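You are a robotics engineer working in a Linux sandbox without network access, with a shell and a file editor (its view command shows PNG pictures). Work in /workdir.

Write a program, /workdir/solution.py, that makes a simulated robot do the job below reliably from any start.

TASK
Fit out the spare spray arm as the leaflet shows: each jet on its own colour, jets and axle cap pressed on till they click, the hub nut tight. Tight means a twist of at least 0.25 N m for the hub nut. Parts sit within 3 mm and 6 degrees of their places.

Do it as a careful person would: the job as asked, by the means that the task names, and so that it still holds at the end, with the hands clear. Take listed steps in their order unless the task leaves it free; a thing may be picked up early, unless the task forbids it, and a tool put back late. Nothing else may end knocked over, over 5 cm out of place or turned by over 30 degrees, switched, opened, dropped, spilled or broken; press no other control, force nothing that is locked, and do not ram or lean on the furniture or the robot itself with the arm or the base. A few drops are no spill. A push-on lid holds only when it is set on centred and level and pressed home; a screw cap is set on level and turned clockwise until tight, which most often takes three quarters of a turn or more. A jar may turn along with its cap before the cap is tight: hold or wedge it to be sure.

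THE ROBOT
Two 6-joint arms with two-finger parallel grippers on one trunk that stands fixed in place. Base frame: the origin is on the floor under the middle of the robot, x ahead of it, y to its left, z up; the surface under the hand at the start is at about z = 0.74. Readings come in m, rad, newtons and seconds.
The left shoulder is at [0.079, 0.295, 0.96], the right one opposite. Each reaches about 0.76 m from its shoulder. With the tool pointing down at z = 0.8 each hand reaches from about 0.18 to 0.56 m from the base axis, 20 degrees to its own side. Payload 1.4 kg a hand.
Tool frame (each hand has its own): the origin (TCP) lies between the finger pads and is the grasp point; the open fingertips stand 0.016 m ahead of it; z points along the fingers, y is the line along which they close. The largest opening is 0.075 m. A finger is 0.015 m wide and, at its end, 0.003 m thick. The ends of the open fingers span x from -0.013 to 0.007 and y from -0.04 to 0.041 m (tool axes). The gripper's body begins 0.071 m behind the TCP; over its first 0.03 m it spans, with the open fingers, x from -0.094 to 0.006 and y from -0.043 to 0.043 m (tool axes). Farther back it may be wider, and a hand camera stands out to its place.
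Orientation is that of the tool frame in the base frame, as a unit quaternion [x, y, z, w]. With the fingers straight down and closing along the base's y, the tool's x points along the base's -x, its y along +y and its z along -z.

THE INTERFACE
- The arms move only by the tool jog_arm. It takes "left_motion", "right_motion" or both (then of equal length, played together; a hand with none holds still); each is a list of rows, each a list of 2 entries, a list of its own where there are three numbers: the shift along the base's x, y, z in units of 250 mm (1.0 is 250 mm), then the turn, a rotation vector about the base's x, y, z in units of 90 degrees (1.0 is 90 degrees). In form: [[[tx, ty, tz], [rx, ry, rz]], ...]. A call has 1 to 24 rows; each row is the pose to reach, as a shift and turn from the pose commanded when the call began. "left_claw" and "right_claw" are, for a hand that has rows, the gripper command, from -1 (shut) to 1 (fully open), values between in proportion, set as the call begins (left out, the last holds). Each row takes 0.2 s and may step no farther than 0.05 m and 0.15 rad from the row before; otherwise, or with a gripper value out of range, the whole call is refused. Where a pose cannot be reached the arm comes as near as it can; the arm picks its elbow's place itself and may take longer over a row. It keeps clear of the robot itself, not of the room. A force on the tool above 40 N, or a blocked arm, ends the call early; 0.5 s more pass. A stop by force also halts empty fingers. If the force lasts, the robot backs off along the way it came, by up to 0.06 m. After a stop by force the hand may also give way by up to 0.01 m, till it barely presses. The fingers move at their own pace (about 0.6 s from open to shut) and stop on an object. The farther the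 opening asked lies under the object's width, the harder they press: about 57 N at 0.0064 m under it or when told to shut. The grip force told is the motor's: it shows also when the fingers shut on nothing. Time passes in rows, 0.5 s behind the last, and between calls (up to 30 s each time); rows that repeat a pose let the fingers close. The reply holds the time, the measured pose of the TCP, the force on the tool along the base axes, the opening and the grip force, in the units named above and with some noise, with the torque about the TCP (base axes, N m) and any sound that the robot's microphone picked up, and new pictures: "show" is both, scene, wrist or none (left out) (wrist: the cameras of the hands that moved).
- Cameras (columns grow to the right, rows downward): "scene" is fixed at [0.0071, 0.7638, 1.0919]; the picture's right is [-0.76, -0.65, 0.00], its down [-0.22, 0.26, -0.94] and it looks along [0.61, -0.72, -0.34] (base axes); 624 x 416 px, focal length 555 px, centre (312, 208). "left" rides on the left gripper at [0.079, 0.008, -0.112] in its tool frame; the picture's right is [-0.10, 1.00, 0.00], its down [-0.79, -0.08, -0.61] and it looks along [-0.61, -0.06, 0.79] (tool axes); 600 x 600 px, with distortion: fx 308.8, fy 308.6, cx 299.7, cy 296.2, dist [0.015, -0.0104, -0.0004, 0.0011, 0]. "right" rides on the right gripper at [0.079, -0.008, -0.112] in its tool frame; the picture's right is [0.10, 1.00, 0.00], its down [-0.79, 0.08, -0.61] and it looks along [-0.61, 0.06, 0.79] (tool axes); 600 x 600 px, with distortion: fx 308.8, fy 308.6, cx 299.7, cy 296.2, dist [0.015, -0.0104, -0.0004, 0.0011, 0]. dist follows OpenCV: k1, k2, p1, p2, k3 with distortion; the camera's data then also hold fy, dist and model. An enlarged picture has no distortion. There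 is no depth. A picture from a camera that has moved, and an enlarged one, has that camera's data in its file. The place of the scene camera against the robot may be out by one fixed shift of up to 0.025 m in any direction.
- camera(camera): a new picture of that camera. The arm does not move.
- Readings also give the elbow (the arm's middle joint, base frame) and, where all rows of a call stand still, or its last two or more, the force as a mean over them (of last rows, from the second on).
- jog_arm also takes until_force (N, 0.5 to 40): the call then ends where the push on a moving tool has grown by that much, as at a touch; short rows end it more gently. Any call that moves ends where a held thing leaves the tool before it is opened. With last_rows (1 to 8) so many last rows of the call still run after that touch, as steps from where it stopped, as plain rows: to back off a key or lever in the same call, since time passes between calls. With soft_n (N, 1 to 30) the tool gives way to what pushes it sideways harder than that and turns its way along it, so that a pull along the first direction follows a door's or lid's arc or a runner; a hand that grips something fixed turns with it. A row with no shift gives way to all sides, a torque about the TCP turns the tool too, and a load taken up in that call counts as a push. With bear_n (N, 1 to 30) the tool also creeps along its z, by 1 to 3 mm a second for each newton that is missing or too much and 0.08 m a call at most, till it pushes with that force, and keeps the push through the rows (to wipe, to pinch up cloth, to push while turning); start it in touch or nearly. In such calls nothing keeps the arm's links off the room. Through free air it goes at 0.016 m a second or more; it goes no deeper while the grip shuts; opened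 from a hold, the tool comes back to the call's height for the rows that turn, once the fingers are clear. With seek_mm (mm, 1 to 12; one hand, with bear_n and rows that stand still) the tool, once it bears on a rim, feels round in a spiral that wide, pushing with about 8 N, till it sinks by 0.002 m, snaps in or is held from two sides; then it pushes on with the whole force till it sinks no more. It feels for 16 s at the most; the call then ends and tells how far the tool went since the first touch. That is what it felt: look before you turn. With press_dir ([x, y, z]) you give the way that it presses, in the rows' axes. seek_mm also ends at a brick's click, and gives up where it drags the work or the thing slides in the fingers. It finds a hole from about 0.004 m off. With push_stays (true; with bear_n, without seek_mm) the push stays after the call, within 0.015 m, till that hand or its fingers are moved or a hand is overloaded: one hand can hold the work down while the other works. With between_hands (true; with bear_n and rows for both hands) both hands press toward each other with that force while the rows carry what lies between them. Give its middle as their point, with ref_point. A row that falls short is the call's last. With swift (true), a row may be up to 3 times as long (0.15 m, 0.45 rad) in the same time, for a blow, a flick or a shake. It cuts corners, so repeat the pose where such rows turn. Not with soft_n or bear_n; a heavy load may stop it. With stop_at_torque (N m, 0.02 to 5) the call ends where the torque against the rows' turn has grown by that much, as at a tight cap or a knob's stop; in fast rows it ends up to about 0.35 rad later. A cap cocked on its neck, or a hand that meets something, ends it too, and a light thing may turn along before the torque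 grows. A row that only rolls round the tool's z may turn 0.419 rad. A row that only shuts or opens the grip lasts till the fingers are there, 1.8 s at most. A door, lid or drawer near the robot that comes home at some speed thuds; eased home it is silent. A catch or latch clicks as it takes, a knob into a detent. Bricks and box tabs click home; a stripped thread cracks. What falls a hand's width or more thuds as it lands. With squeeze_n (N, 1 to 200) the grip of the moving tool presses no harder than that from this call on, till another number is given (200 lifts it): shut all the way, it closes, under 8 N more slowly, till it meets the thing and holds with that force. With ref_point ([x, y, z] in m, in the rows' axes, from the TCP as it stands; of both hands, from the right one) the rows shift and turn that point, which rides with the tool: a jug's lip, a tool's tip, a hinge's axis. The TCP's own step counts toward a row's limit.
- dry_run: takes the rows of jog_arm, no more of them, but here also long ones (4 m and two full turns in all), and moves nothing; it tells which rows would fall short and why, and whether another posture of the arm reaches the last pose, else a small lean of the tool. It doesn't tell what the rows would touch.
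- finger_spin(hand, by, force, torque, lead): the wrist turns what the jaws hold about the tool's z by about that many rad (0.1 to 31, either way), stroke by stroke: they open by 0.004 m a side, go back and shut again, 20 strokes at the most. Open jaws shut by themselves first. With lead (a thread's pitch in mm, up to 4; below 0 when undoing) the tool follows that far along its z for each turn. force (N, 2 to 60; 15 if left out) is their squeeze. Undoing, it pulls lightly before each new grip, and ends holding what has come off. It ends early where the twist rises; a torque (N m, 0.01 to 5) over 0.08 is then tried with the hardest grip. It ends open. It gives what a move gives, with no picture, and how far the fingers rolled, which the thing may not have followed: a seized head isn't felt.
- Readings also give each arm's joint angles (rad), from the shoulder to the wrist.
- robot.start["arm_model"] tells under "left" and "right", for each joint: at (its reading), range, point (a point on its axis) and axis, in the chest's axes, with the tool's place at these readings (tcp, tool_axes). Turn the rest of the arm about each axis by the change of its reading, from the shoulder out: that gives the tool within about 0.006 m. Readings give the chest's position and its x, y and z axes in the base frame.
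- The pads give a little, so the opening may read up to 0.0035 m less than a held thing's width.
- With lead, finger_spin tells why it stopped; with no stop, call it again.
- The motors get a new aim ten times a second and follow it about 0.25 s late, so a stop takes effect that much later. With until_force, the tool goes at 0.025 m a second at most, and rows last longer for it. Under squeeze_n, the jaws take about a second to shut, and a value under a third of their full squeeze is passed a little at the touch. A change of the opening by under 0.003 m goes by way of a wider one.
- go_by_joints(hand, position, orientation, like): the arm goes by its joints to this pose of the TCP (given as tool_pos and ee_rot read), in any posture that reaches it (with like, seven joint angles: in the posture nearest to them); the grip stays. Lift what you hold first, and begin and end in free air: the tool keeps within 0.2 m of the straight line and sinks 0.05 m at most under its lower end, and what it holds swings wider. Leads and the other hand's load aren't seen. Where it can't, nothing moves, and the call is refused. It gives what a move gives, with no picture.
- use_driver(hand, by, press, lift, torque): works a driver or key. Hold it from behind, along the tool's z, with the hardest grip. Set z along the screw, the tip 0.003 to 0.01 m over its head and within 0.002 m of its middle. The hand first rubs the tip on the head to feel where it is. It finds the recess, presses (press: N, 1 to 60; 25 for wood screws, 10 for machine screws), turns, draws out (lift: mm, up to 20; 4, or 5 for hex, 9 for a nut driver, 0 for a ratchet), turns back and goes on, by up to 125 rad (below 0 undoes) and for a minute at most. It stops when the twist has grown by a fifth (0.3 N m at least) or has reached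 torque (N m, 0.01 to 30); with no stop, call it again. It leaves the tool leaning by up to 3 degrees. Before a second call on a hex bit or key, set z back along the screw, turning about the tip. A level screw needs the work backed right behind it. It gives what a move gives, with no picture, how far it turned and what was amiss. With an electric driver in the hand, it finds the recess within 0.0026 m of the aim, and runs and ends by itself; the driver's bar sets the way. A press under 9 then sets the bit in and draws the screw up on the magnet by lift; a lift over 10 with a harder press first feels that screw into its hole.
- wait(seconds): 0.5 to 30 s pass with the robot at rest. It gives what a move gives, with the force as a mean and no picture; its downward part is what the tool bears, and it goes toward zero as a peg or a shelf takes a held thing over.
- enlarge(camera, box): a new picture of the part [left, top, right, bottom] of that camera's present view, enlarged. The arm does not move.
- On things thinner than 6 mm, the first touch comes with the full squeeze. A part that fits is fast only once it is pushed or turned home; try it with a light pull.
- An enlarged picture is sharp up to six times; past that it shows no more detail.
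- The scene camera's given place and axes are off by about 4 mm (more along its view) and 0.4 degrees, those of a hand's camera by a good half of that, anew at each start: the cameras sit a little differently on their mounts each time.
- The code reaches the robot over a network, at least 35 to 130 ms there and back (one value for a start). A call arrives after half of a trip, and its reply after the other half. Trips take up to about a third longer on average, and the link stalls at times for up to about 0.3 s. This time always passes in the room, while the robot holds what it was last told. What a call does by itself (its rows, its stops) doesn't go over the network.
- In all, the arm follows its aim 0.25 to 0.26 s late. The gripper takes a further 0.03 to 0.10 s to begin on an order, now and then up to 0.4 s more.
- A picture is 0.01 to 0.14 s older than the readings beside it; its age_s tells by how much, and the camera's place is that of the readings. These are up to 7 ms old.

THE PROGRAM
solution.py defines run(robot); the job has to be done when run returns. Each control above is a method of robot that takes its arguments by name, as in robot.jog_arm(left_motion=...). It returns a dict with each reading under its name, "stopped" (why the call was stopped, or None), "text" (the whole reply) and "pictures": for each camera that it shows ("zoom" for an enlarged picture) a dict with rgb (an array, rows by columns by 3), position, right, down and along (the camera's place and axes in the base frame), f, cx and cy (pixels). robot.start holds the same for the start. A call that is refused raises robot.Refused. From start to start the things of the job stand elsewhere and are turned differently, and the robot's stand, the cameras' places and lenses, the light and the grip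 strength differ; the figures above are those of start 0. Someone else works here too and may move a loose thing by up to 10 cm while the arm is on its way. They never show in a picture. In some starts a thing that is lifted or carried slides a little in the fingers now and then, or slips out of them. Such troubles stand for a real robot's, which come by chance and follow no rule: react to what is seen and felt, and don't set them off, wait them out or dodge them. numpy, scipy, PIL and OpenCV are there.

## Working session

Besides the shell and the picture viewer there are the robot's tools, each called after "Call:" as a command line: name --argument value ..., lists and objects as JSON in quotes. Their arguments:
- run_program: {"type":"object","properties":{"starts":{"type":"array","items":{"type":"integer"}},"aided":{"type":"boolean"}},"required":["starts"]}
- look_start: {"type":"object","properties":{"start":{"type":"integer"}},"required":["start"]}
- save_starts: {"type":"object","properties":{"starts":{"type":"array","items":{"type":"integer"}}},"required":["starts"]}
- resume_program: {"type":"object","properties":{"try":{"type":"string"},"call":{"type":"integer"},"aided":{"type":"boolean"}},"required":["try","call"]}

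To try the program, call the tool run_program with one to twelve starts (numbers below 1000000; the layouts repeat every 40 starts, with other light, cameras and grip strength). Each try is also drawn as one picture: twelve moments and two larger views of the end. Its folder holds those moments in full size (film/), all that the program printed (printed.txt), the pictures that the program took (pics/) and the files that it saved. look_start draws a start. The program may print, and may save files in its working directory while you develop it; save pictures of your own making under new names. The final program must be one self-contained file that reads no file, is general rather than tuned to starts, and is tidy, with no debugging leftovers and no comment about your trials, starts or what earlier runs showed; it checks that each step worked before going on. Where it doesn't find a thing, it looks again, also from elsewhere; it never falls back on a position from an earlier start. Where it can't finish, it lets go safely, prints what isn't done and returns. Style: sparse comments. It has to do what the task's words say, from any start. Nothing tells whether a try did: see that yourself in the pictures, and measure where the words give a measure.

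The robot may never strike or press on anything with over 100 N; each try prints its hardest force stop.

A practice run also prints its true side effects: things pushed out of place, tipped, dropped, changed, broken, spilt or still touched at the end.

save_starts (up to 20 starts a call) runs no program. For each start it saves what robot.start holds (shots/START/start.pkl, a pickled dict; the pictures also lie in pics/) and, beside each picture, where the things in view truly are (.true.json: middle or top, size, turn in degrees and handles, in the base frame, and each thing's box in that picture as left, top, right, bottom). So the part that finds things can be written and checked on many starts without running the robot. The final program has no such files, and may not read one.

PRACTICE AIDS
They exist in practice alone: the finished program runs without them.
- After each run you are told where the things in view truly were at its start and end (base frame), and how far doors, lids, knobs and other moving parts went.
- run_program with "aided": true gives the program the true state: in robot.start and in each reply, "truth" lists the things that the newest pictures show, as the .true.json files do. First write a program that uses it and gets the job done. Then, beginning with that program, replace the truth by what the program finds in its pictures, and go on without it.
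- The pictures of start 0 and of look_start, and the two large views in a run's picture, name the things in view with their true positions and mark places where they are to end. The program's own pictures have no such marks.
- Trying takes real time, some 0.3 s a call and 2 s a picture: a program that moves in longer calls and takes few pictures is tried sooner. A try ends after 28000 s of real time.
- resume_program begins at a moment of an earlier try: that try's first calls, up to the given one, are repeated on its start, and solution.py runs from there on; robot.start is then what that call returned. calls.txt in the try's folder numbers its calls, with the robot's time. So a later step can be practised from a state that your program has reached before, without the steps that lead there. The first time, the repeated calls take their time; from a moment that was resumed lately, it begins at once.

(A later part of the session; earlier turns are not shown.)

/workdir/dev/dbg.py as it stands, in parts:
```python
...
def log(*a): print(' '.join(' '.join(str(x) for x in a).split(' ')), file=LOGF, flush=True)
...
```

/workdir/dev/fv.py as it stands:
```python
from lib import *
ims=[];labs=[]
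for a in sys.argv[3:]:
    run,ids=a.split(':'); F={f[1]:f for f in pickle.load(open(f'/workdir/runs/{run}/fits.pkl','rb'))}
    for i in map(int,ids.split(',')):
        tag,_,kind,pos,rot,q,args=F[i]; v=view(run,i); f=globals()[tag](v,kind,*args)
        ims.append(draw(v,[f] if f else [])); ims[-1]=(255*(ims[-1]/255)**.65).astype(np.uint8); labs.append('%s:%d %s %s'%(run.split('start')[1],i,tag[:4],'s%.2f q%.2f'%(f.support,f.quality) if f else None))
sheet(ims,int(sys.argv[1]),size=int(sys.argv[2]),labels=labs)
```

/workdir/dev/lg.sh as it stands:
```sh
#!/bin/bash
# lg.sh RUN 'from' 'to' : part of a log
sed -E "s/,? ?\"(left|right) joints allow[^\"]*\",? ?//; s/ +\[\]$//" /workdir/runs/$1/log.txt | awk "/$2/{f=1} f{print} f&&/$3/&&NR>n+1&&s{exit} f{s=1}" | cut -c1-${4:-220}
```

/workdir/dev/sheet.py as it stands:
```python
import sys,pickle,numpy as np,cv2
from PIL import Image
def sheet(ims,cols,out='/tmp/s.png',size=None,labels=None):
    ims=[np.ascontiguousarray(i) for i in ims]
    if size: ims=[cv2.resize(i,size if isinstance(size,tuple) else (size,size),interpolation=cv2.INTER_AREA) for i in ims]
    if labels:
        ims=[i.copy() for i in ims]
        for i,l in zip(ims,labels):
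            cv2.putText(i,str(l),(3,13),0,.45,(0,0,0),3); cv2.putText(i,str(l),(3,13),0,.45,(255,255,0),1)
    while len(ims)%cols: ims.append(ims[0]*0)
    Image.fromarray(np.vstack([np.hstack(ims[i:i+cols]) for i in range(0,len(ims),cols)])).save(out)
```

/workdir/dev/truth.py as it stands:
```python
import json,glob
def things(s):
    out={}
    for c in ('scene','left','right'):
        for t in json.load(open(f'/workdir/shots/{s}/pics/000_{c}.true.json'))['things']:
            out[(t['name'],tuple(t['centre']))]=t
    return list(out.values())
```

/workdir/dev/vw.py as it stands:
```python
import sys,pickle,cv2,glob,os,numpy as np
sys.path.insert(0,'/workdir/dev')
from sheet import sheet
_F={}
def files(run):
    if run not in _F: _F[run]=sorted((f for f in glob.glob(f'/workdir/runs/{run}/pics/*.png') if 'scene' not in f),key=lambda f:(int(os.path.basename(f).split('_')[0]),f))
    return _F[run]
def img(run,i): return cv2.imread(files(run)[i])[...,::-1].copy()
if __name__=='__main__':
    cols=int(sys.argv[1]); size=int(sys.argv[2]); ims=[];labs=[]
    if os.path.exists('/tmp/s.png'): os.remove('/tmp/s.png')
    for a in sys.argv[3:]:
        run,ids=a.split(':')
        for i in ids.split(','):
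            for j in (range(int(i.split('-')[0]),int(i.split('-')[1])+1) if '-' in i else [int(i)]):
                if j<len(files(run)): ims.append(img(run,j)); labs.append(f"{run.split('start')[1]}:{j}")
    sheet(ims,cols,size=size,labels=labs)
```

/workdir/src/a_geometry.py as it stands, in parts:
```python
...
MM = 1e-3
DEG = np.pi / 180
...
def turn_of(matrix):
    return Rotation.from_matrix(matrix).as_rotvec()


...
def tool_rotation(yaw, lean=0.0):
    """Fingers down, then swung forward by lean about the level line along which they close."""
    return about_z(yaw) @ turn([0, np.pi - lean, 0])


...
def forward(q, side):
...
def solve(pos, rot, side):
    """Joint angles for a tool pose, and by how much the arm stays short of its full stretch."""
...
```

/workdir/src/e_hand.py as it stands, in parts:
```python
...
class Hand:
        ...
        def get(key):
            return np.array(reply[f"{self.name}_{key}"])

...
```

```bash
cd /workdir && dev/lg.sh 012_start8 '>fill seat.seal' '>fill seat.bush' 170 | sed -E 's/^! //' | tail -26; grep -h "find_on seat.seal" runs/012_start*/log.txt;  dev/lg.sh 012_start30 '>fill seat.blue jet -97' 'SETBACK' 170 | sed -E 's/^! //' | tail -22
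```

```text
 sight_arm v86 = [(366.4,-19.1,739.9) R(0.0,0.1,0.2)] 
l 540.5 n1 (364.6,-18.0,821.6) (-35.8,9.6) lag(0.1,-0.4,2.3) (0.0,-0.1,0.3) F(0.6,0.8,2.1) M(-0.01,0.02,0.02) gap(38.5)
l 541.3 n1 (363.1,-16.8,819.1) (-35.9,9.3) lag(-1.1,0.4,1.7) (0.1,0.2,0.2) F(2.4,-1.7,1.2) M(0.02,0.04,0.04) gap(38.5)
l 542.1 n1 (363.6,-17.2,817.6) (-36.0,9.4) lag(-1.2,0.4,2.2) (0.1,0.1,0.2) F(0.2,1.3,2.6) M(0.01,0.06,0.02) gap(38.5)
l 543.0 n1 (363.6,-17.3,815.4) (-36.0,9.4) lag(-1.6,0.4,2.0) (0.1,0.1,0.2) F(0.9,-0.6,1.0) M(0.04,0.07,0.00) gap(38.5)
l 543.8 n1 (363.9,-17.1,813.2) (-35.8,9.3) lag(-1.6,0.7,1.8) (0.2,0.1,0.3) F(-1.8,2.8,1.6) M(0.05,0.06,0.00) gap(38.5)
l 544.6 n1 (364.2,-17.0,811.7) (-35.8,9.4) lag(-1.4,1.0,2.3) (0.1,0.1,0.3) F(0.3,0.1,2.0) M(0.04,0.06,0.00) gap(38.5)
l 545.4 n1 (363.8,-17.4,809.8) (-35.9,9.3) lag(-1.7,0.8,2.4) (0.1,0.2,0.2) F(-2.6,2.6,2.0) M(0.02,0.04,0.02) gap(38.5)
l 546.2 n1 (364.0,-17.4,806.1) (-35.8,9.4) lag(-1.5,0.8,2.2) (0.1,0.1,0.3) F(1.0,0.7,1.2) M(0.04,0.05,0.01) gap(38.5)
l 547.0 n1 (364.0,-17.1,802.4) (-35.8,9.5) lag(-1.5,1.1,2.0) (0.1,-0.0,0.3) F(-0.2,-0.1,2.5) M(-0.01,0.05,0.00) gap(38.5)
l 547.9 n1 (364.1,-17.3,798.8) (-35.8,9.5) lag(-1.4,0.9,1.9) (0.1,-0.0,0.3) F(0.7,0.4,1.8) M(0.04,0.05,0.02) gap(38.5)
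l 548.7 n1 (363.8,-17.4,795.7) (-35.9,9.4) lag(-1.8,0.8,2.3) (0.1,0.1,0.2) F(-0.7,-0.4,1.1) M(0.02,0.03,0.00) gap(38.5)
l 549.5 n1 (364.3,-17.7,791.5) (-35.8,9.4) lag(-1.3,0.5,1.5) (0.1,0.1,0.3) F(-2.6,2.9,2.1) M(0.04,0.01,0.03) gap(38.5)
l 550.3 n1 (364.8,-17.3,789.3) (-35.8,9.4) lag(-0.8,0.9,2.8) (0.1,0.1,0.3) F(0.0,0.2,1.8) M(0.03,0.06,0.03) gap(38.5)
l 551.1 n1 (364.5,-17.4,784.7) (-35.8,9.4) lag(-1.1,0.8,1.7) (0.1,0.1,0.3) F(-0.6,0.3,1.7) M(0.03,0.03,0.00) gap(38.5)
l 552.0 n1 (364.9,-17.1,781.6) (-35.8,9.5) lag(-0.7,1.1,2.1) (0.1,-0.0,0.3) F(0.0,0.8,1.8) M(0.01,0.02,0.01) gap(38.5)
l 552.8 n1 (365.2,-17.6,778.5) (-35.8,9.5) lag(-0.5,0.6,2.5) (0.1,-0.0,0.3) F(-2.6,1.6,3.3) M(0.03,0.03,0.03) gap(38.5)
l 553.6 n1 (364.8,-17.3,777.7) (-35.8,9.4) lag(-0.9,0.9,5.2) (0.1,0.1,0.3) F(-3.3,2.6,8.1) M(0.06,-0.02,0.03) gap(38.5)
 push_home L seat[seal 0] (366.5,-19.1,739.9) = True foot(0.7,0.1,22.7) h24.8 F8 TRUE(0.0,-1.0,24.0) tilt0 yaw-176 arm(372.0,-20.0)0
l 554.4 n1 (365.5,-18.2,779.1) (-35.8,9.5) lag(-0.2,0.0,2.4) (0.1,-0.0,0.3) F(-5.2,5.7,0.5) M(-0.02,0.00,0.01) gap(38.5)
l 555.9 n1 (365.4,-18.5,779.6) (-35.8,9.6) lag(-0.3,-0.3,2.9) (0.0,-0.1,0.3) F(0.4,0.0,-0.1) M(-0.04,0.00,-0.02) gap(48.6)
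l 557.7 n6 (365.1,-18.3,833.5) (-35.8,9.5) lag(-0.3,-0.1,-1.2) (0.1,-0.0,0.3) F(-0.9,1.8,-3.2) M(-0.04,-0.04,0.00) gap(48.6)
  sight_arm v87 = [(367.3,-19.5,740.4) R(-0.1,-0.0,0.3)] 
  part_on_post v88 seal (367.3,-19.5,760.4) 0.033 = fit(367.5,-19.7,760.6)(0.02,-0.01,1.00) s0.82 n54 q0.83 
 find_on seat[seal 0] = [L seal(367.5,-19.7,760.6) w1.00 (367.3,-19.5,740.4)] (0.3,-0.3,20.2)TRUE(0.0,0.0,20.0) tilt0 yaw-176 arm(372.0,-21.0)0
>fill seat[bush 0] t558 c596
 find_on seat[seal 0] = [L seal(548.2,-112.1,763.7) w1.00 (548.2,-112.0,740.8)] (-0.0,-0.0,22.9)TRUE(0.0,0.0,20.0) tilt0 yaw-87 arm(540.0,-109.0)0
 find_on seat[seal 0] = [L seal(441.6,42.5,760.1) w1.00 (441.5,42.1,740.5)] (0.1,0.3,19.5)TRUE(0.0,0.0,20.0) tilt0 yaw-113 arm(447.0,45.0)0
 find_on seat[seal 0] = [L seal(367.5,-19.7,760.6) w1.00 (367.3,-19.5,740.4)] (0.3,-0.3,20.2)TRUE(0.0,0.0,20.0) tilt0 yaw-176 arm(372.0,-21.0)0
  held_part v62 blue jet (524.4,-187.7,781.5) (2.4,-1.3,1000.0) = fit(523.7,-185.5,781.0)(-0.01,0.01,1.00) s0.67 n62 q0.77 
 measure_load R = None blue jet(3.5,2.3,19.7)(-0.33,0.02,-0.94) w1.00
 sight_arm v63 = [(520.3,-92.9,739.6) R(-0.1,-0.1,-0.4)] 
r 241.5 n1 (520.3,-191.1,798.3) (13.3,19.5) lag(-0.4,0.3,2.8) (0.1,0.1,-0.3) F(-2.1,0.2,2.3) M(-0.02,0.05,-0.03) gap(14.7)
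r 242.2 n1 (521.2,-193.0,795.4) (13.3,19.5) lag(-0.6,-0.4,1.9) (0.1,0.1,-0.3) F(-0.5,0.2,1.3) M(0.01,0.06,-0.01) gap(14.7)
r 243.0 n1 (521.9,-193.0,793.0) (13.3,19.5) lag(-0.3,-0.4,1.5) (0.1,0.1,-0.3) F(-2.1,0.6,1.3) M(-0.04,0.04,-0.03) gap(14.7)
r 243.7 n1 (521.5,-193.0,791.5) (13.3,19.5) lag(-0.7,-0.4,1.9) (0.1,0.1,-0.3) F(-0.4,0.2,2.5) M(-0.02,0.06,-0.02) gap(14.7)
r 244.5 n1 (522.0,-193.5,788.9) (13.3,19.5) lag(-0.4,-0.9,1.3) (0.1,0.1,-0.3) F(-2.3,0.1,2.0) M(0.02,0.04,-0.08) gap(14.7)
r 245.3 n1 (522.7,-192.6,787.0) (13.3,19.5) lag(0.3,-0.4,1.4) (0.1,0.1,-0.3) F(-1.1,-0.5,1.7) M(0.00,0.03,-0.04) gap(14.7)
r 246.0 n1 (522.5,-192.5,783.6) (13.3,19.5) lag(0.1,-0.3,1.5) (0.1,0.1,-0.3) F(0.5,-0.2,1.4) M(-0.04,0.05,-0.01) gap(14.7)
r 246.8 n1 (522.3,-192.4,782.8) (13.3,19.5) lag(-0.1,-0.2,4.2) (0.1,0.1,-0.3) F(-0.1,0.4,7.0) M(-0.04,0.06,0.00) gap(14.7)
r 247.5 n1 (522.7,-192.3,781.9) (13.4,19.6) lag(0.3,-0.1,6.8) (0.1,0.0,-0.2) F(-2.6,-0.5,11.9) M(-0.03,0.01,-0.03) gap(14.7)
 push_home R seat[blue jet -97] (524.6,-189.9,739.7) = False foot(0.8,0.7,22.5) h25.5 F12 TRUE(1.0,-2.0,26.0) tilt0 yaw137 arm(518.0,-93.0)0
r 248.3 n1 (523.7,-192.4,783.3) (13.2,19.7) lag(1.3,-0.2,2.0) (0.1,-0.1,-0.3) F(-5.8,-0.7,3.2) M(-0.01,-0.01,0.00) gap(14.7)
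r 249.3 n2 (522.9,-192.8,789.2) (13.3,19.6) lag(0.5,-0.6,-1.6) (0.1,0.0,-0.3) F(6.1,2.6,-2.8) M(0.00,-0.06,-0.01) gap(14.7)
r 250.1 n1 (521.7,-192.4,796.4) (13.4,19.5) lag(0.5,-1.0,-1.6) (0.2,-0.2,-0.2) F(-3.3,-1.1,-1.5) M(0.03,-0.06,0.02) gap(14.7)
  held_part v64 blue jet (524.4,-189.3,776.7) (-7.1,12.8,999.9) = fit(526.7,-189.0,776.4)(-0.42,-0.04,0.91) s0.51 n49 q0.61 
 measure_load R = None blue jet(1.4,2.1,20.8)(0.09,0.06,-0.99) w1.00
 sight_arm v65 = [(520.0,-92.2,740.1) R(-0.0,-0.1,-0.3)] 
r 254.4 n13 (524.6,-193.1,800.7) (-46.3,-4.7) lag(-0.0,-0.8,1.8) (-0.3,-0.4,0.2) F(-0.7,-0.1,1.5) M(-0.06,0.03,0.04) gap(14.7)
  held_part v66 blue jet (523.9,-189.4,780.1) (34.3,44.4,998.4) = None 
SETBACK in measure_load R : the blue jet sits badly in the fingers t254
```

```bash
cd /workdir && python3 dev/fv.py 3 500 012_start30:62,64,66,104 012_start8:32,34
```

```text
(no output)
```

View /tmp/s.png

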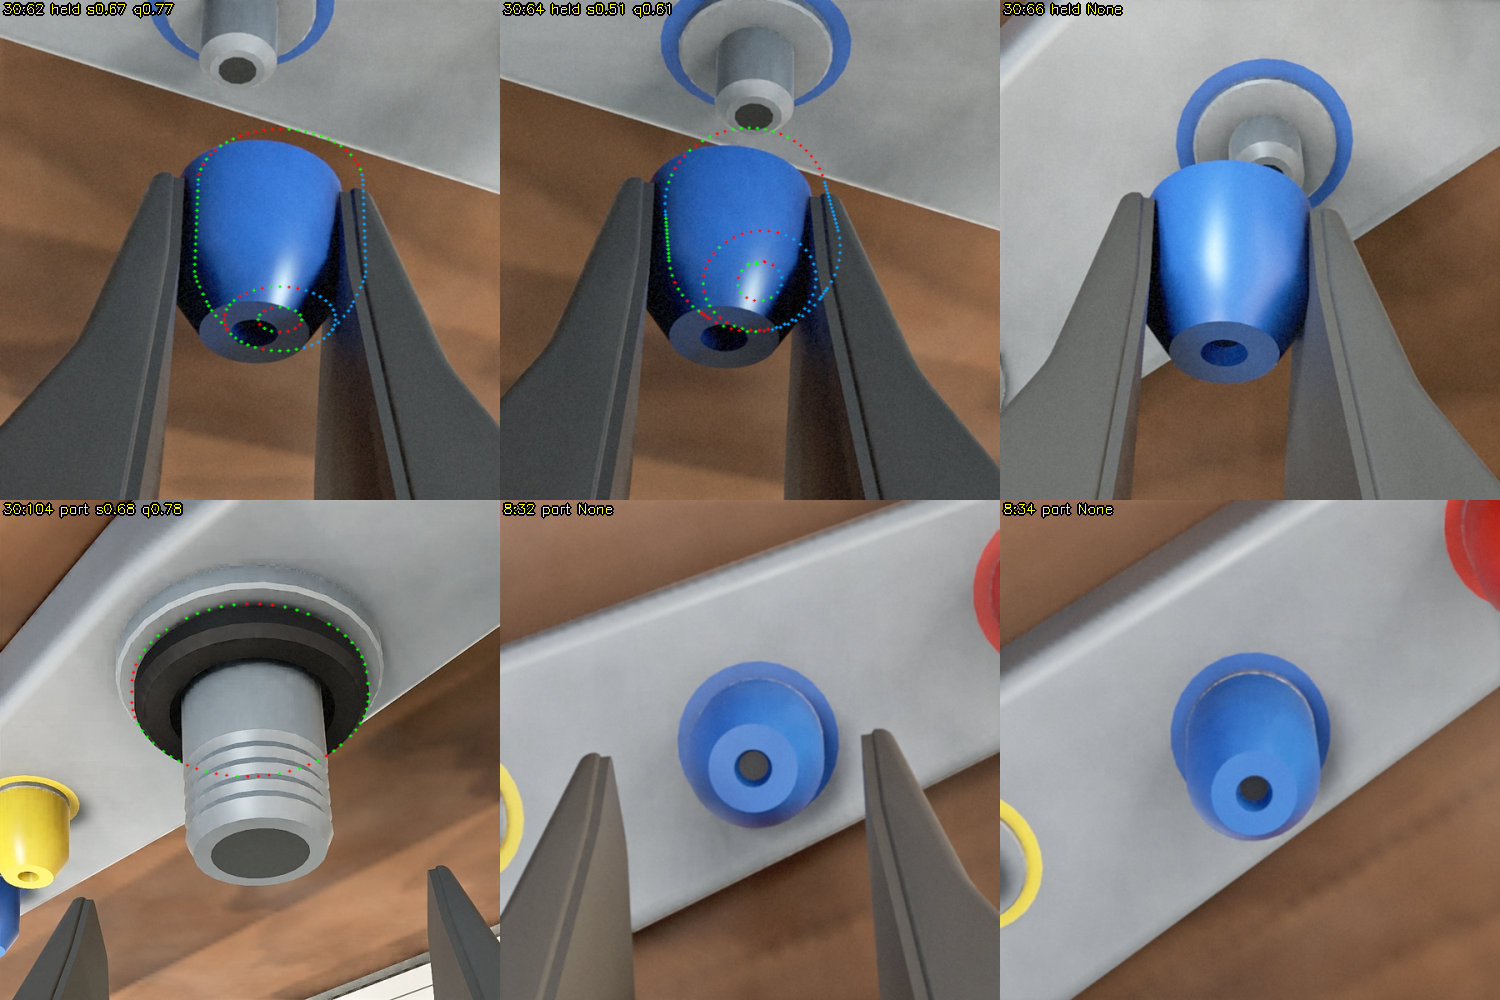

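```bash
cd /workdir && cat > dev/stiff.py <<'E'
from lib import *
import re
rows=[]
for f in glob.glob('/workdir/runs/012_*/log.txt'):
    for l in open(f):
        m=re.match(r'[!\t] ([lr]) [\d.]+ n(\d+) \((.*?)\) \((.*?)\) lag\((.*?)\) \((.*?)\) F\((.*?)\) M\((.*?)\)',l)
        if not m or 'stopped' in l: continue
        side=1 if m[1]=='l' else -1; p,yl,lag,lr,F,M=[np.array(eval(m[i])) for i in range(3,9)]
        p=p*MM; R=tool_rotation(*yl*DEG); q=solve(p,R,side)[0]; p0,R0=forward(q,side)
        J=np.stack([np.r_[forward(q+e,side)[0]-p0,turn_of(forward(q+e,side)[1]@R0.T)]*1e5 for e in np.eye(6)*1e-5],1)
        rows.append(np.r_[np.linalg.solve(J,np.r_[lag*MM,lr*DEG]),J.T@np.r_[F,M],F[2]])
A=np.array(rows); print(len(A))
for j in range(6):
    k=np.polyfit(A[:,j],A[:,6+j],1); print(j,'K %.1f off %.2f'%tuple(k),'res %.2f'%(A[:,6+j]-np.polyval(k,A[:,j])).std(),'tau std %.2f'%A[:,6+j].std(), 'inv %.1f'%(1/np.polyfit(A[:,6+j],A[:,j],1)[0]), 'free dq std mrad %.1f'%(A[abs(A[:,12])<4,j].std()*1e3))
E
python3 dev/stiff.py
```

```text
1834
0 K 0.1 off 0.02 res 0.29 tau std 0.29 inv 2837.2 free dq std mrad 21.3
1 K 0.0 off -0.46 res 1.29 tau std 1.30 inv 0.0 free dq std mrad 824187419374.1
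2 K -0.0 off 0.01 res 1.41 tau std 1.41 inv -0.0 free dq std mrad 1686937136716.8
3 K 0.0 off 0.26 res 1.07 tau std 1.08 inv 0.0 free dq std mrad 862749717342.2
4 K 0.6 off -0.01 res 0.11 tau std 0.11 inv 153.7 free dq std mrad 12.3
5 K 0.4 off -0.00 res 0.10 tau std 0.10 inv 67.5 free dq std mrad 19.4
```

```bash
cd /workdir && sed -i "s/^A=np.array(rows); print(len(A))/A=np.array(rows); A=A[abs(A[:,:6]).max(1)<.12]; print(len(A))/" dev/stiff.py && cat >> dev/stiff.py <<'E'
B=A[A[:,12]>6]
print(len(B))
for j in 1,2,3: print(j,np.polyfit(B[:,6+j],B[:,j]*1e3,1), (B[:,j]*1e3-np.polyval(np.polyfit(B[:,6+j],B[:,j]*1e3,1),B[:,6+j])).std(), 'through 0',(B[:,j]@B[:,6+j])/(B[:,6+j]@B[:,6+j])*1e3)
E
python3 dev/stiff.py
```

```text
1773
0 K -6.3 off 0.02 res 0.28 tau std 0.28 inv -2410.9 free dq std mrad 2.3
1 K 63.5 off -0.26 res 1.21 tau std 1.26 inv 716.8 free dq std mrad 5.7
2 K 13.5 off 0.02 res 1.39 tau std 1.39 inv 1328.2 free dq std mrad 10.6
3 K -4.6 off 0.28 res 1.03 tau std 1.04 inv -2559.7 free dq std mrad 9.0
4 K 3.9 off -0.01 res 0.11 tau std 0.11 inv 131.3 free dq std mrad 4.6
5 K 2.0 off -0.00 res 0.10 tau std 0.10 inv 80.9 free dq std mrad 7.4
142
1 [ 1.5  -3.87] 4.439666246413182 through 0 2.497469706981336
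2 [ 1.07 -0.22] 6.6889232367891305 through 0 1.1490518168708628
3 [2.48 7.27] 11.12154695495135 through 0 3.8745760720595905
```

```bash
cd /workdir && sed -i "s/J.T@np.r_\[F,M\],F\[2\]/J[2]*F[2],F[2]/" dev/stiff.py && python3 dev/stiff.py | tail -4; grep -hE "F\([-0-9.]+,[-0-9.]+,(1[2-9]|2[0-9])\.[0-9]\)" runs/012_start*/log.txt | sed -E 's/gap.*//; s/^! //' | head -30
```

```text
142
1 [ 2.19 -0.73] 4.181633297985109 through 0 2.3658478049305462
2 [1.61 1.68] 6.7526484449752155 through 0 0.9115997438776855
3 [15.39 11.37] 9.38966548398606 through 0 3.4284113704022077
l 124.7 n1 (520.4,62.4,772.7) (-17.2,9.7) lag(-0.3,0.9,10.4) (-0.0,0.2,0.0) F(-7.0,4.6,13.6) M(0.12,-0.02,0.03) 
r 291.1 n1 (523.2,-188.4,774.7) (13.4,9.8) lag(-0.3,-0.9,8.4) (-0.1,0.1,-0.1) F(4.1,0.1,12.7) M(0.00,-0.07,0.02) 
r 728.9 n1 (552.4,-265.6,771.6) (4.5,9.6) lag(-1.5,0.0,8.1) (0.3,0.2,0.3) F(7.0,1.1,12.3) M(-0.01,0.03,-0.02) 
l 136.6 n1 (439.2,201.9,775.6) (-14.1,9.7) lag(-0.2,0.4,6.0) (0.0,-0.0,0.2) F(0.0,0.2,14.1) M(-0.01,0.13,0.00) 
l 168.8 n1 (432.8,161.5,775.7) (-10.2,4.7) lag(-0.2,0.4,7.8) (0.1,0.3,-0.1) F(-3.6,2.4,13.1) M(-0.03,0.12,-0.03) 
l 200.4 n1 (443.5,119.9,778.1) (-15.1,30.9) lag(2.4,-0.5,7.0) (-0.5,-0.8,0.2) F(-6.8,3.8,14.7) M(0.07,0.34,-0.03) 
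r 238.3 n1 (431.9,-16.3,774.9) (27.7,9.9) lag(-0.6,0.1,8.6) (0.1,0.3,-0.0) F(4.5,2.4,15.4) M(-0.08,-0.01,-0.02) 
r 793.2 n1 (348.5,-61.9,757.4) (29.9,21.9) lag(-0.0,0.1,3.4) (0.5,-0.2,0.5) F(-2.5,-1.4,16.2) M(-0.24,0.22,-0.02) 
r 795.1 n1 (346.8,-58.4,758.2) (30.1,21.6) lag(-1.7,3.6,2.2) (1.3,0.5,0.7) F(-5.6,0.0,12.6) M(-0.40,-0.09,-0.08) 
r 843.9 n1 (350.0,-61.0,758.6) (30.2,21.8) lag(1.2,1.0,3.9) (0.3,-0.3,0.8) F(-2.2,-0.6,13.4) M(-0.09,0.33,0.04) 
r 894.2 n1 (350.6,-62.3,758.9) (30.1,21.6) lag(1.6,-0.4,3.8) (0.4,0.1,0.7) F(-0.7,-0.9,12.6) M(-0.27,0.17,0.00) 
r 945.5 n1 (349.6,-61.4,757.4) (30.0,21.3) lag(0.5,0.5,3.8) (0.1,0.0,0.6) F(-4.2,-3.2,14.7) M(0.01,0.27,0.06) 
r 1046.1 n1 (349.9,-62.8,762.2) (30.2,20.8) lag(0.4,-1.0,2.3) (0.2,0.4,0.8) F(-1.8,-1.2,12.6) M(-0.20,0.31,0.05) 
r 1047.8 n1 (350.7,-61.6,757.8) (30.1,21.2) lag(1.2,0.2,3.9) (0.5,0.1,0.7) F(-1.2,-2.3,14.2) M(-0.07,0.34,0.02) 
r 1099.4 n1 (349.7,-61.7,758.3) (30.1,21.4) lag(0.5,0.2,4.2) (0.2,-0.2,0.7) F(-5.3,-5.0,16.3) M(0.16,0.23,0.04) 
r 1150.6 n1 (349.6,-60.4,758.7) (29.9,21.7) lag(0.2,1.4,4.1) (0.5,-0.2,0.5) F(-4.1,-2.9,16.2) M(0.04,0.30,0.03) 
r 1204.0 n1 (349.2,-61.3,757.2) (30.0,21.7) lag(0.3,0.8,4.1) (0.6,-0.2,0.6) F(-3.8,-1.8,18.7) M(-0.34,0.17,-0.05) 
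r 1257.4 n1 (349.8,-62.0,757.2) (30.0,21.1) lag(0.3,-0.2,4.4) (-0.1,0.2,0.6) F(-5.8,-3.9,17.0) M(0.05,0.26,0.02) 
r 1358.6 n1 (351.5,-61.5,757.8) (30.3,21.3) lag(1.5,-0.0,3.7) (0.3,-0.0,0.9) F(-2.7,-1.6,14.6) M(-0.15,0.21,-0.01) 
r 403.5 n1 (357.7,-80.5,775.0) (16.3,9.5) lag(-1.3,0.7,5.8) (0.0,0.2,0.2) F(-3.3,-2.9,15.0) M(0.04,0.04,0.02) 
r 848.3 n1 (311.5,-165.9,792.2) (18.5,7.8) lag(0.6,0.3,5.7) (0.1,-0.1,0.3) F(-2.4,-0.6,20.1) M(0.02,0.00,-0.06) 
r 864.9 n1 (312.8,-164.5,772.9) (18.5,7.8) lag(0.6,-0.3,3.3) (0.1,0.1,0.4) F(-3.3,-1.7,13.2) M(-0.03,-0.03,0.02) 
r 896.6 n1 (314.7,-165.4,781.4) (28.3,9.9) lag(0.1,-0.1,2.6) (-0.1,0.1,0.2) F(-1.8,-1.1,16.4) M(-0.06,0.14,0.01) 
r 897.4 n1 (314.4,-165.5,780.8) (28.3,9.8) lag(-0.2,-0.2,5.4) (-0.2,0.2,0.1) F(-3.9,-1.1,26.4) M(-0.05,0.10,0.02) 
r 925.3 n1 (314.0,-165.8,795.8) (18.3,10.0) lag(0.2,-0.2,2.4) (-0.1,-0.0,0.3) F(-4.9,-1.3,12.7) M(-0.07,0.05,-0.03) 
r 926.1 n1 (313.9,-165.8,795.2) (18.3,9.9) lag(0.1,-0.3,4.8) (-0.1,0.1,0.3) F(-2.7,-1.3,17.5) M(-0.04,0.08,-0.03) 
```

```bash
cd /workdir && grep -E " 80[2-7]\.[0-9] s" runs/012_start8/calls.txt; cat > solution.py <<'E'
import numpy as np
from scipy.spatial.transform import Rotation
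def run(robot):
    f=open('log.txt','w')
    robot.camera(camera='right')
    def step(a,n=1):
        r=robot.jog_arm(right_motion=[[[0,0,0],[0,0,a/90]]]*n)
        R=Rotation.from_quat(r['right_ee_rot']).as_matrix()
        T={t['name']:t for t in r.get('truth',[])}
        print('%5.1f yaw %.2f'%(a,np.degrees(np.arctan2(-R[0,1],R[1,1]))),r['right_tool_pos'],r['right_moment'],r['right_contact_force'],r['right_finger_gap'],[ (T[k]['yaw'],T[k]['centre']) for k in('hub nut','spare spray arm') if k in T],r['stopped'],[l for l in r['text'].split('\n') if 'heard' in l],file=f,flush=True)
        return r
    for i in range(4): step(1)
    for i in range(45):
        r=step(-1)
        if r['right_moment'][2]>2.5: break
    for i in range(40): step(1.5)
E
```

```text
776 802.6 s jog_arm
777 804.1 s jog_arm
778 806.0 s jog_arm
779 807.0 s jog_arm
```

Call:
resume_program --try "012_start8" --call 777 --aided true

```text
start 8: the program ran to its end; ended at 878 s after 90 calls; force stops 0; side effects: arm jet6 is still touched; arm nut is still touched; picture: runs/013_start8/film.png
truly, at the start (base frame, m): spare spray arm middle [0.373, -0.021, 0.766], turned -90.0 degrees; hub seal middle [0.315, 0.283, 0.755], turned -93.0 degrees; bearing bush middle [0.388, 0.332, 0.75], turned -47.0 degrees; thrust washer middle [0.396, -0.343, 0.754], turned -86.0 degrees; spray disc middle [0.575, -0.364, 0.747], turned -55.0 degrees; red spray jet middle [0.224, 0.169, 0.748], turned 31.0 degrees; blue spray jet middle [0.188, 0.102, 0.748], turned -153.0 degrees; yellow spray jet middle [0.506, -0.246, 0.748], turned 47.0 degrees; blue spray jet middle [0.195, 0.206, 0.748], turned 139.0 degrees; yellow spray jet middle [0.484, 0.192, 0.748], turned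 -78.0 degrees; blue spray jet middle [0.228, -0.29, 0.748], turned -148.0 degrees; red spray jet middle [0.309, 0.441, 0.748], turned 178.0 degrees; hub nut middle [0.46, 0.293, 0.752], turned -36.0 degrees; axle cap middle [0.475, -0.397, 0.752], turned -64.0 degrees; grey narrow tray middle [0.352, 0.317, 0.747], turned -93.0 degrees; beige narrow tray middle [0.359, -0.384, 0.747], turned -86.0 degrees
truly, at the end (base frame, m): spare spray arm middle [0.349, -0.017, 0.766], turned -98.0 degrees; hub seal middle [0.349, -0.018, 0.763], turned 174.0 degrees; bearing bush middle [0.35, -0.017, 0.772], turned -91.0 degrees; thrust washer middle [0.396, -0.343, 0.754], turned -86.0 degrees; spray disc middle [0.575, -0.364, 0.747], turned -55.0 degrees; red spray jet middle [0.321, -0.213, 0.766], turned -34.0 degrees; blue spray jet middle [0.374, 0.136, 0.766], turned -141.0 degrees; yellow spray jet middle [0.335, -0.076, 0.766], turned 67.0 degrees; blue spray jet middle [0.365, 0.053, 0.766], turned 158.0 degrees; yellow spray jet middle [0.361, 0.097, 0.766], turned -97.0 degrees; blue spray jet middle [0.34, -0.114, 0.766], turned 139.0 degrees; red spray jet middle [0.376, 0.176, 0.766], turned 128.0 degrees; hub nut middle [0.349, -0.017, 0.787], turned -59.0 degrees; axle cap middle [0.475, -0.397, 0.752], turned -64.0 degrees; grey narrow tray middle [0.352, 0.317, 0.747], turned -93.0 degrees; spray arm leaflet middle [0.657, -0.019, 0.873], turned -97.0 degrees
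```

```bash
cd /workdir; sed -E 's/ None \[\]//; s/0\././g' runs/013_start8/log.txt | awk 'NR<28 || NR%2==0' | cut -c1-150
```

```text
  1.0 yaw 61.58 [.3416, -.0029, .8013] [.0, .03, -.13] [3.5, 2.3, -.3] .0408 [(-76.0, [.346, -.016, .786]), (-97.0, [.346, -.016, .766])]
  1.0 yaw 62.09 [.3416, -.003, .8013] [.01, -.01, -.1] [3.5, 3.5, 1.8] .0408 [(-76.0, [.346, -.016, .786]), (-97.0, [.346, -.016, .766])]
  1.0 yaw 63.33 [.3414, -.0028, .8013] [.24, -.02, -.1] [2.0, -1.2, .3] .0408 [(-75.0, [.346, -.016, .786]), (-97.0, [.346, -.016, .766])]
  1.0 yaw 64.66 [.3416, -.003, .8015] [.2, -.19, -.07] [1.6, 1.3, -.2] .0408 [(-73.0, [.346, -.016, .787]), (-97.0, [.346, -.016, .767])]
 -1.0 yaw 64.51 [.3415, -.0034, .8014] [.32, -.19, .06] [-6.0, -7.8, .1] .0408 [(-73.0, [.346, -.016, .787]), (-97.0, [.346, -.016, .767])]
 -1.0 yaw 64.16 [.3414, -.003, .8014] [.17, -.1, .11] [.8, -1.1, .3] .0408 [(-74.0, [.346, -.016, .787]), (-97.0, [.346, -.016, .767])]
 -1.0 yaw 63.58 [.3415, -.0032, .8014] [.14, .08, .14] [2.9, 1.3, .9] .0408 [(-74.0, [.346, -.016, .786]), (-97.0, [.346, -.016, .766])]
 -1.0 yaw 62.20 [.3417, -.0043, .8018] [.27, -.18, .13] [-5.2, -6.8, -.2] .0408 [(-75.0, [.345, -.016, .787]), (-98.0, [.345, -.016, .767])]
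 -1.0 yaw 61.17 [.341, -.0036, .8012] [.28, -.08, .15] [-4.7, -6.7, .5] .0408 [(-77.0, [.345, -.016, .786]), (-98.0, [.345, -.016, .767])]
 -1.0 yaw 6.35 [.3416, -.0038, .8015] [.11, -.15, .11] [3.7, 5.0, -.2] .0408 [(-77.0, [.345, -.016, .786]), (-98.0, [.345, -.016, .767])]
 -1.0 yaw 59.33 [.3415, -.0038, .8015] [-.25, .1, .06] [5.0, 6.3, .2] .0408 [(-78.0, [.344, -.016, .786]), (-98.0, [.344, -.016, .766])]
 -1.0 yaw 58.41 [.3409, -.004, .8014] [.26, -.09, .16] [-3.9, -5.8, -.5] .0408 [(-79.0, [.344, -.016, .787]), (-98.0, [.344, -.016, .767])]
 -1.0 yaw 57.58 [.3411, -.0042, .8013] [-.19, .16, .14] [3.8, 4.6, -.6] .0408 [(-8.0, [.343, -.016, .786]), (-98.0, [.343, -.016, .766])]
 -1.0 yaw 56.46 [.3412, -.0042, .8014] [-.34, .05, .19] [4.8, 6.5, 1.0] .0408 [(-81.0, [.343, -.016, .786]), (-98.0, [.343, -.016, .766])]
 -1.0 yaw 55.89 [.341, -.0043, .8012] [.13, .07, .2] [.8, 1.8, .0] .0408 [(-82.0, [.343, -.016, .786]), (-98.0, [.343, -.016, .767])]
 -1.0 yaw 54.87 [.34, -.0042, .8013] [.32, -.17, .21] [-7.1, -6.6, -.9] .0408 [(-83.0, [.342, -.016, .787]), (-98.0, [.342, -.016, .767])]
 -1.0 yaw 54.00 [.3396, -.004, .8014] [.27, -.1, .21] [-.8, -1.5, .2] .0408 [(-83.0, [.342, -.016, .787]), (-99.0, [.342, -.016, .767])]
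 -1.0 yaw 53.08 [.3397, -.0042, .8012] [.11, -.04, .23] [-4.7, -3.4, -.4] .0408 [(-84.0, [.342, -.016, .787]), (-99.0, [.342, -.016, .767])]
 -1.0 yaw 52.41 [.3396, -.0044, .8012] [.23, -.09, .31] [-6.2, -6.1, .9] .0408 [(-85.0, [.341, -.016, .787]), (-99.0, [.341, -.016, .767])]
 -1.0 yaw 51.44 [.3393, -.0043, .8012] [.23, -.12, .31] [-5.5, -6.5, .5] .0408 [(-86.0, [.341, -.015, .787]), (-99.0, [.341, -.015, .767])]
 -1.0 yaw 5.63 [.3393, -.0043, .8011] [.24, -.17, .38] [-5.6, -6.3, -.1] .0408 [(-87.0, [.341, -.015, .787]), (-99.0, [.341, -.015, .767])]
 -1.0 yaw 49.81 [.3387, -.0039, .8008] [.24, -.12, .37] [.4, .2, -.2] .0408 [(-87.0, [.34, -.015, .786]), (-99.0, [.34, -.015, .767])]
 -1.0 yaw 49.04 [.3383, -.0039, .801] [.11, -.07, .41] [1.3, 2.2, -.1] .0408 [(-88.0, [.34, -.015, .786]), (-99.0, [.34, -.015, .767])]
 -1.0 yaw 48.11 [.3379, -.0042, .801] [-.01, .0, .47] [3.0, 4.6, -.8] .0408 [(-89.0, [.34, -.015, .786]), (-99.0, [.34, -.015, .766])]
 -1.0 yaw 47.25 [.3375, -.0041, .8011] [-.15, -.08, .49] [-1.2, 2.9, .3] .0408 [(-9.0, [.339, -.015, .787]), (-10.0, [.339, -.015, .767])]
 -1.0 yaw 46.27 [.3373, -.0041, .8011] [-.05, -.12, .54] [-3.8, -.7, -.1] .0408 [(-91.0, [.339, -.015, .787]), (-10.0, [.338, -.015, .767])]
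 -1.0 yaw 45.76 [.3369, -.0041, .801] [.16, -.18, .51] [-8.7, -7.3, .1] .0408 [(-91.0, [.338, -.015, .787]), (-10.0, [.338, -.015, .767])]
 -1.0 yaw 44.79 [.3368, -.0041, .8014] [.1, -.2, .66] [-7.7, -6.1, .0] .0408 [(-92.0, [.338, -.015, .787]), (-10.0, [.338, -.015, .767])]
 -1.0 yaw 43.30 [.3368, -.0045, .8006] [-.36, -.14, .72] [-4.2, .0, .6] .0408 [(-94.0, [.337, -.015, .787]), (-101.0, [.337, -.015, .767])]
 -1.0 yaw 41.34 [.3351, -.0044, .8004] [-.06, .03, .57] [-.1, 2.9, -.7] .0408 [(-96.0, [.336, -.015, .786]), (-102.0, [.336, -.015, .766])]
 -1.0 yaw 39.86 [.3348, -.0048, .8007] [.13, -.18, .84] [.7, 3.0, -.1] .0408 [(-97.0, [.335, -.016, .787]), (-103.0, [.335, -.016, .767])]
 -1.0 yaw 38.05 [.3331, -.0049, .8005] [-.07, -.12, .8] [-7.2, -1.9, -1.0] .0408 [(-99.0, [.333, -.015, .787]), (-103.0, [.333, -.015, .767])]
 -1.0 yaw 36.10 [.3327, -.0052, .8007] [.09, -.29, .92] [-3.4, 1.0, .4] .0408 [(-10.0, [.333, -.016, .787]), (-105.0, [.333, -.016, .767])]
 -1.0 yaw 34.68 [.3323, -.0056, .8003] [-.08, -.16, .96] [-2.0, 4.8, .3] .0408 [(-102.0, [.332, -.016, .786]), (-105.0, [.332, -.016, .767])]
 -1.0 yaw 32.62 [.3321, -.006, .8008] [-.19, -.23, .93] [-5.4, -.8, -.1] .0408 [(-104.0, [.332, -.016, .787]), (-106.0, [.332, -.016, .767])]
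 -1.0 yaw 3.96 [.3314, -.0056, .8013] [-.04, -.28, 1.13] [-11.4, -7.4, .5] .0408 [(-105.0, [.331, -.016, .788]), (-107.0, [.331, -.016, .768])]
 -1.0 yaw 29.07 [.3295, -.0054, .8003] [.13, -.14, 1.01] [-.2, 5.5, .5] .0408 [(-107.0, [.329, -.015, .787]), (-108.0, [.329, -.015, .767])]
 -1.0 yaw 27.54 [.3295, -.0055, .8004] [-.07, -.16, 1.08] [-5.6, .8, 1.0] .0408 [(-108.0, [.329, -.015, .787]), (-109.0, [.329, -.015, .767])]
  1.5 yaw 26.35 [.3293, -.0055, .8014] [-.13, .0, .84] [-9.0, -3.0, .3] .0408 [(-11.0, [.329, -.016, .788]), (-11.0, [.329, -.016, .769])]
  1.5 yaw 27.07 [.3302, -.0052, .8006] [.18, .07, .47] [-3.1, -.5, .0] .0408 [(-109.0, [.33, -.016, .787]), (-109.0, [.33, -.016, .767])]
  1.5 yaw 28.22 [.3328, -.0056, .8009] [-.1, .19, .09] [3.1, 5.8, .9] .0408 [(-108.0, [.333, -.017, .787]), (-108.0, [.333, -.017, .767])]
  1.5 yaw 29.99 [.3341, -.0053, .8009] [-.05, .31, -.1] [5.0, 4.5, .5] .0408 [(-107.0, [.336, -.017, .787]), (-107.0, [.336, -.017, .767])]
  1.5 yaw 31.90 [.3362, -.0048, .801] [.09, .36, -.29] [5.4, 3.8, .4] .0408 [(-105.0, [.339, -.018, .787]), (-105.0, [.34, -.018, .767])]
  1.5 yaw 33.92 [.3379, -.0045, .801] [.2, .41, -.46] [4.1, 1.7, -.2] .0408 [(-103.0, [.341, -.018, .787]), (-103.0, [.342, -.018, .767])]
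  1.5 yaw 36.31 [.3397, -.0041, .8012] [.21, .31, -.61] [-2.9, -5.5, .2] .0408 [(-101.0, [.344, -.018, .787]), (-102.0, [.344, -.018, .767])]
  1.5 yaw 38.50 [.3408, -.0035, .8016] [.34, .37, -.77] [5.3, -.3, .8] .0408 [(-99.0, [.345, -.018, .787]), (-10.0, [.346, -.018, .767])]
  1.5 yaw 41.42 [.344, -.0029, .8018] [.42, .34, -.79] [7.4, 2.5, 1.7] .0408 [(-96.0, [.349, -.017, .787]), (-98.0, [.349, -.017, .767])]
  1.5 yaw 44.24 [.3449, -.0032, .8017] [.32, .26, -.83] [1.2, -4.6, 2.0] .0408 [(-94.0, [.35, -.017, .787]), (-98.0, [.351, -.017, .767])]
  1.5 yaw 48.19 [.346, -.0032, .8018] [.35, .08, -.57] [-.6, -6.6, .7] .0408 [(-9.0, [.352, -.017, .787]), (-97.0, [.353, -.017, .767])]
  1.5 yaw 52.55 [.3461, -.0032, .802] [.05, .28, -.33] [7.8, 3.6, 3.1] .0408 [(-86.0, [.352, -.017, .787]), (-97.0, [.352, -.017, .767])]
  1.5 yaw 56.56 [.3457, -.0033, .802] [-.16, .27, -.19] [7.2, 5.7, 2.2] .0408 [(-82.0, [.351, -.017, .787]), (-97.0, [.351, -.017, .767])]
  1.5 yaw 59.96 [.3457, -.0035, .8019] [-.06, .14, -.13] [4.9, 4.0, 2.4] .0408 [(-78.0, [.351, -.017, .787]), (-97.0, [.351, -.017, .767])]
  1.5 yaw 63.05 [.3456, -.0036, .802] [-.08, .16, -.12] [3.8, 3.7, 1.8] .0408 [(-75.0, [.351, -.017, .787]), (-97.0, [.351, -.017, .767])]
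  1.5 yaw 66.29 [.3455, -.0036, .8021] [-.22, .2, -.11] [6.1, 4.6, .7] .0408 [(-72.0, [.35, -.017, .787]), (-98.0, [.35, -.017, .767])]
  1.5 yaw 69.36 [.3452, -.0033, .8021] [.08, .03, -.09] [4.1, 2.3, .3] .0408 [(-69.0, [.35, -.017, .787]), (-98.0, [.35, -.017, .767])]
  1.5 yaw 72.42 [.3442, -.0036, .8019] [.16, -.16, -.09] [-5.4, -6.9, .6] .0408 [(-66.0, [.35, -.017, .787]), (-98.0, [.35, -.017, .767])]
  1.5 yaw 75.60 [.3437, -.0036, .802] [.14, -.16, -.09] [-5.5, -6.9, .5] .0408 [(-63.0, [.349, -.017, .787]), (-98.0, [.349, -.017, .767])]
  1.5 yaw 78.14 [.3437, -.0036, .8022] [.03, -.24, -.07] [-2.6, -5.2, 1.2] .0408 [(-6.0, [.349, -.017, .787]), (-98.0, [.349, -.017, .766])]
```

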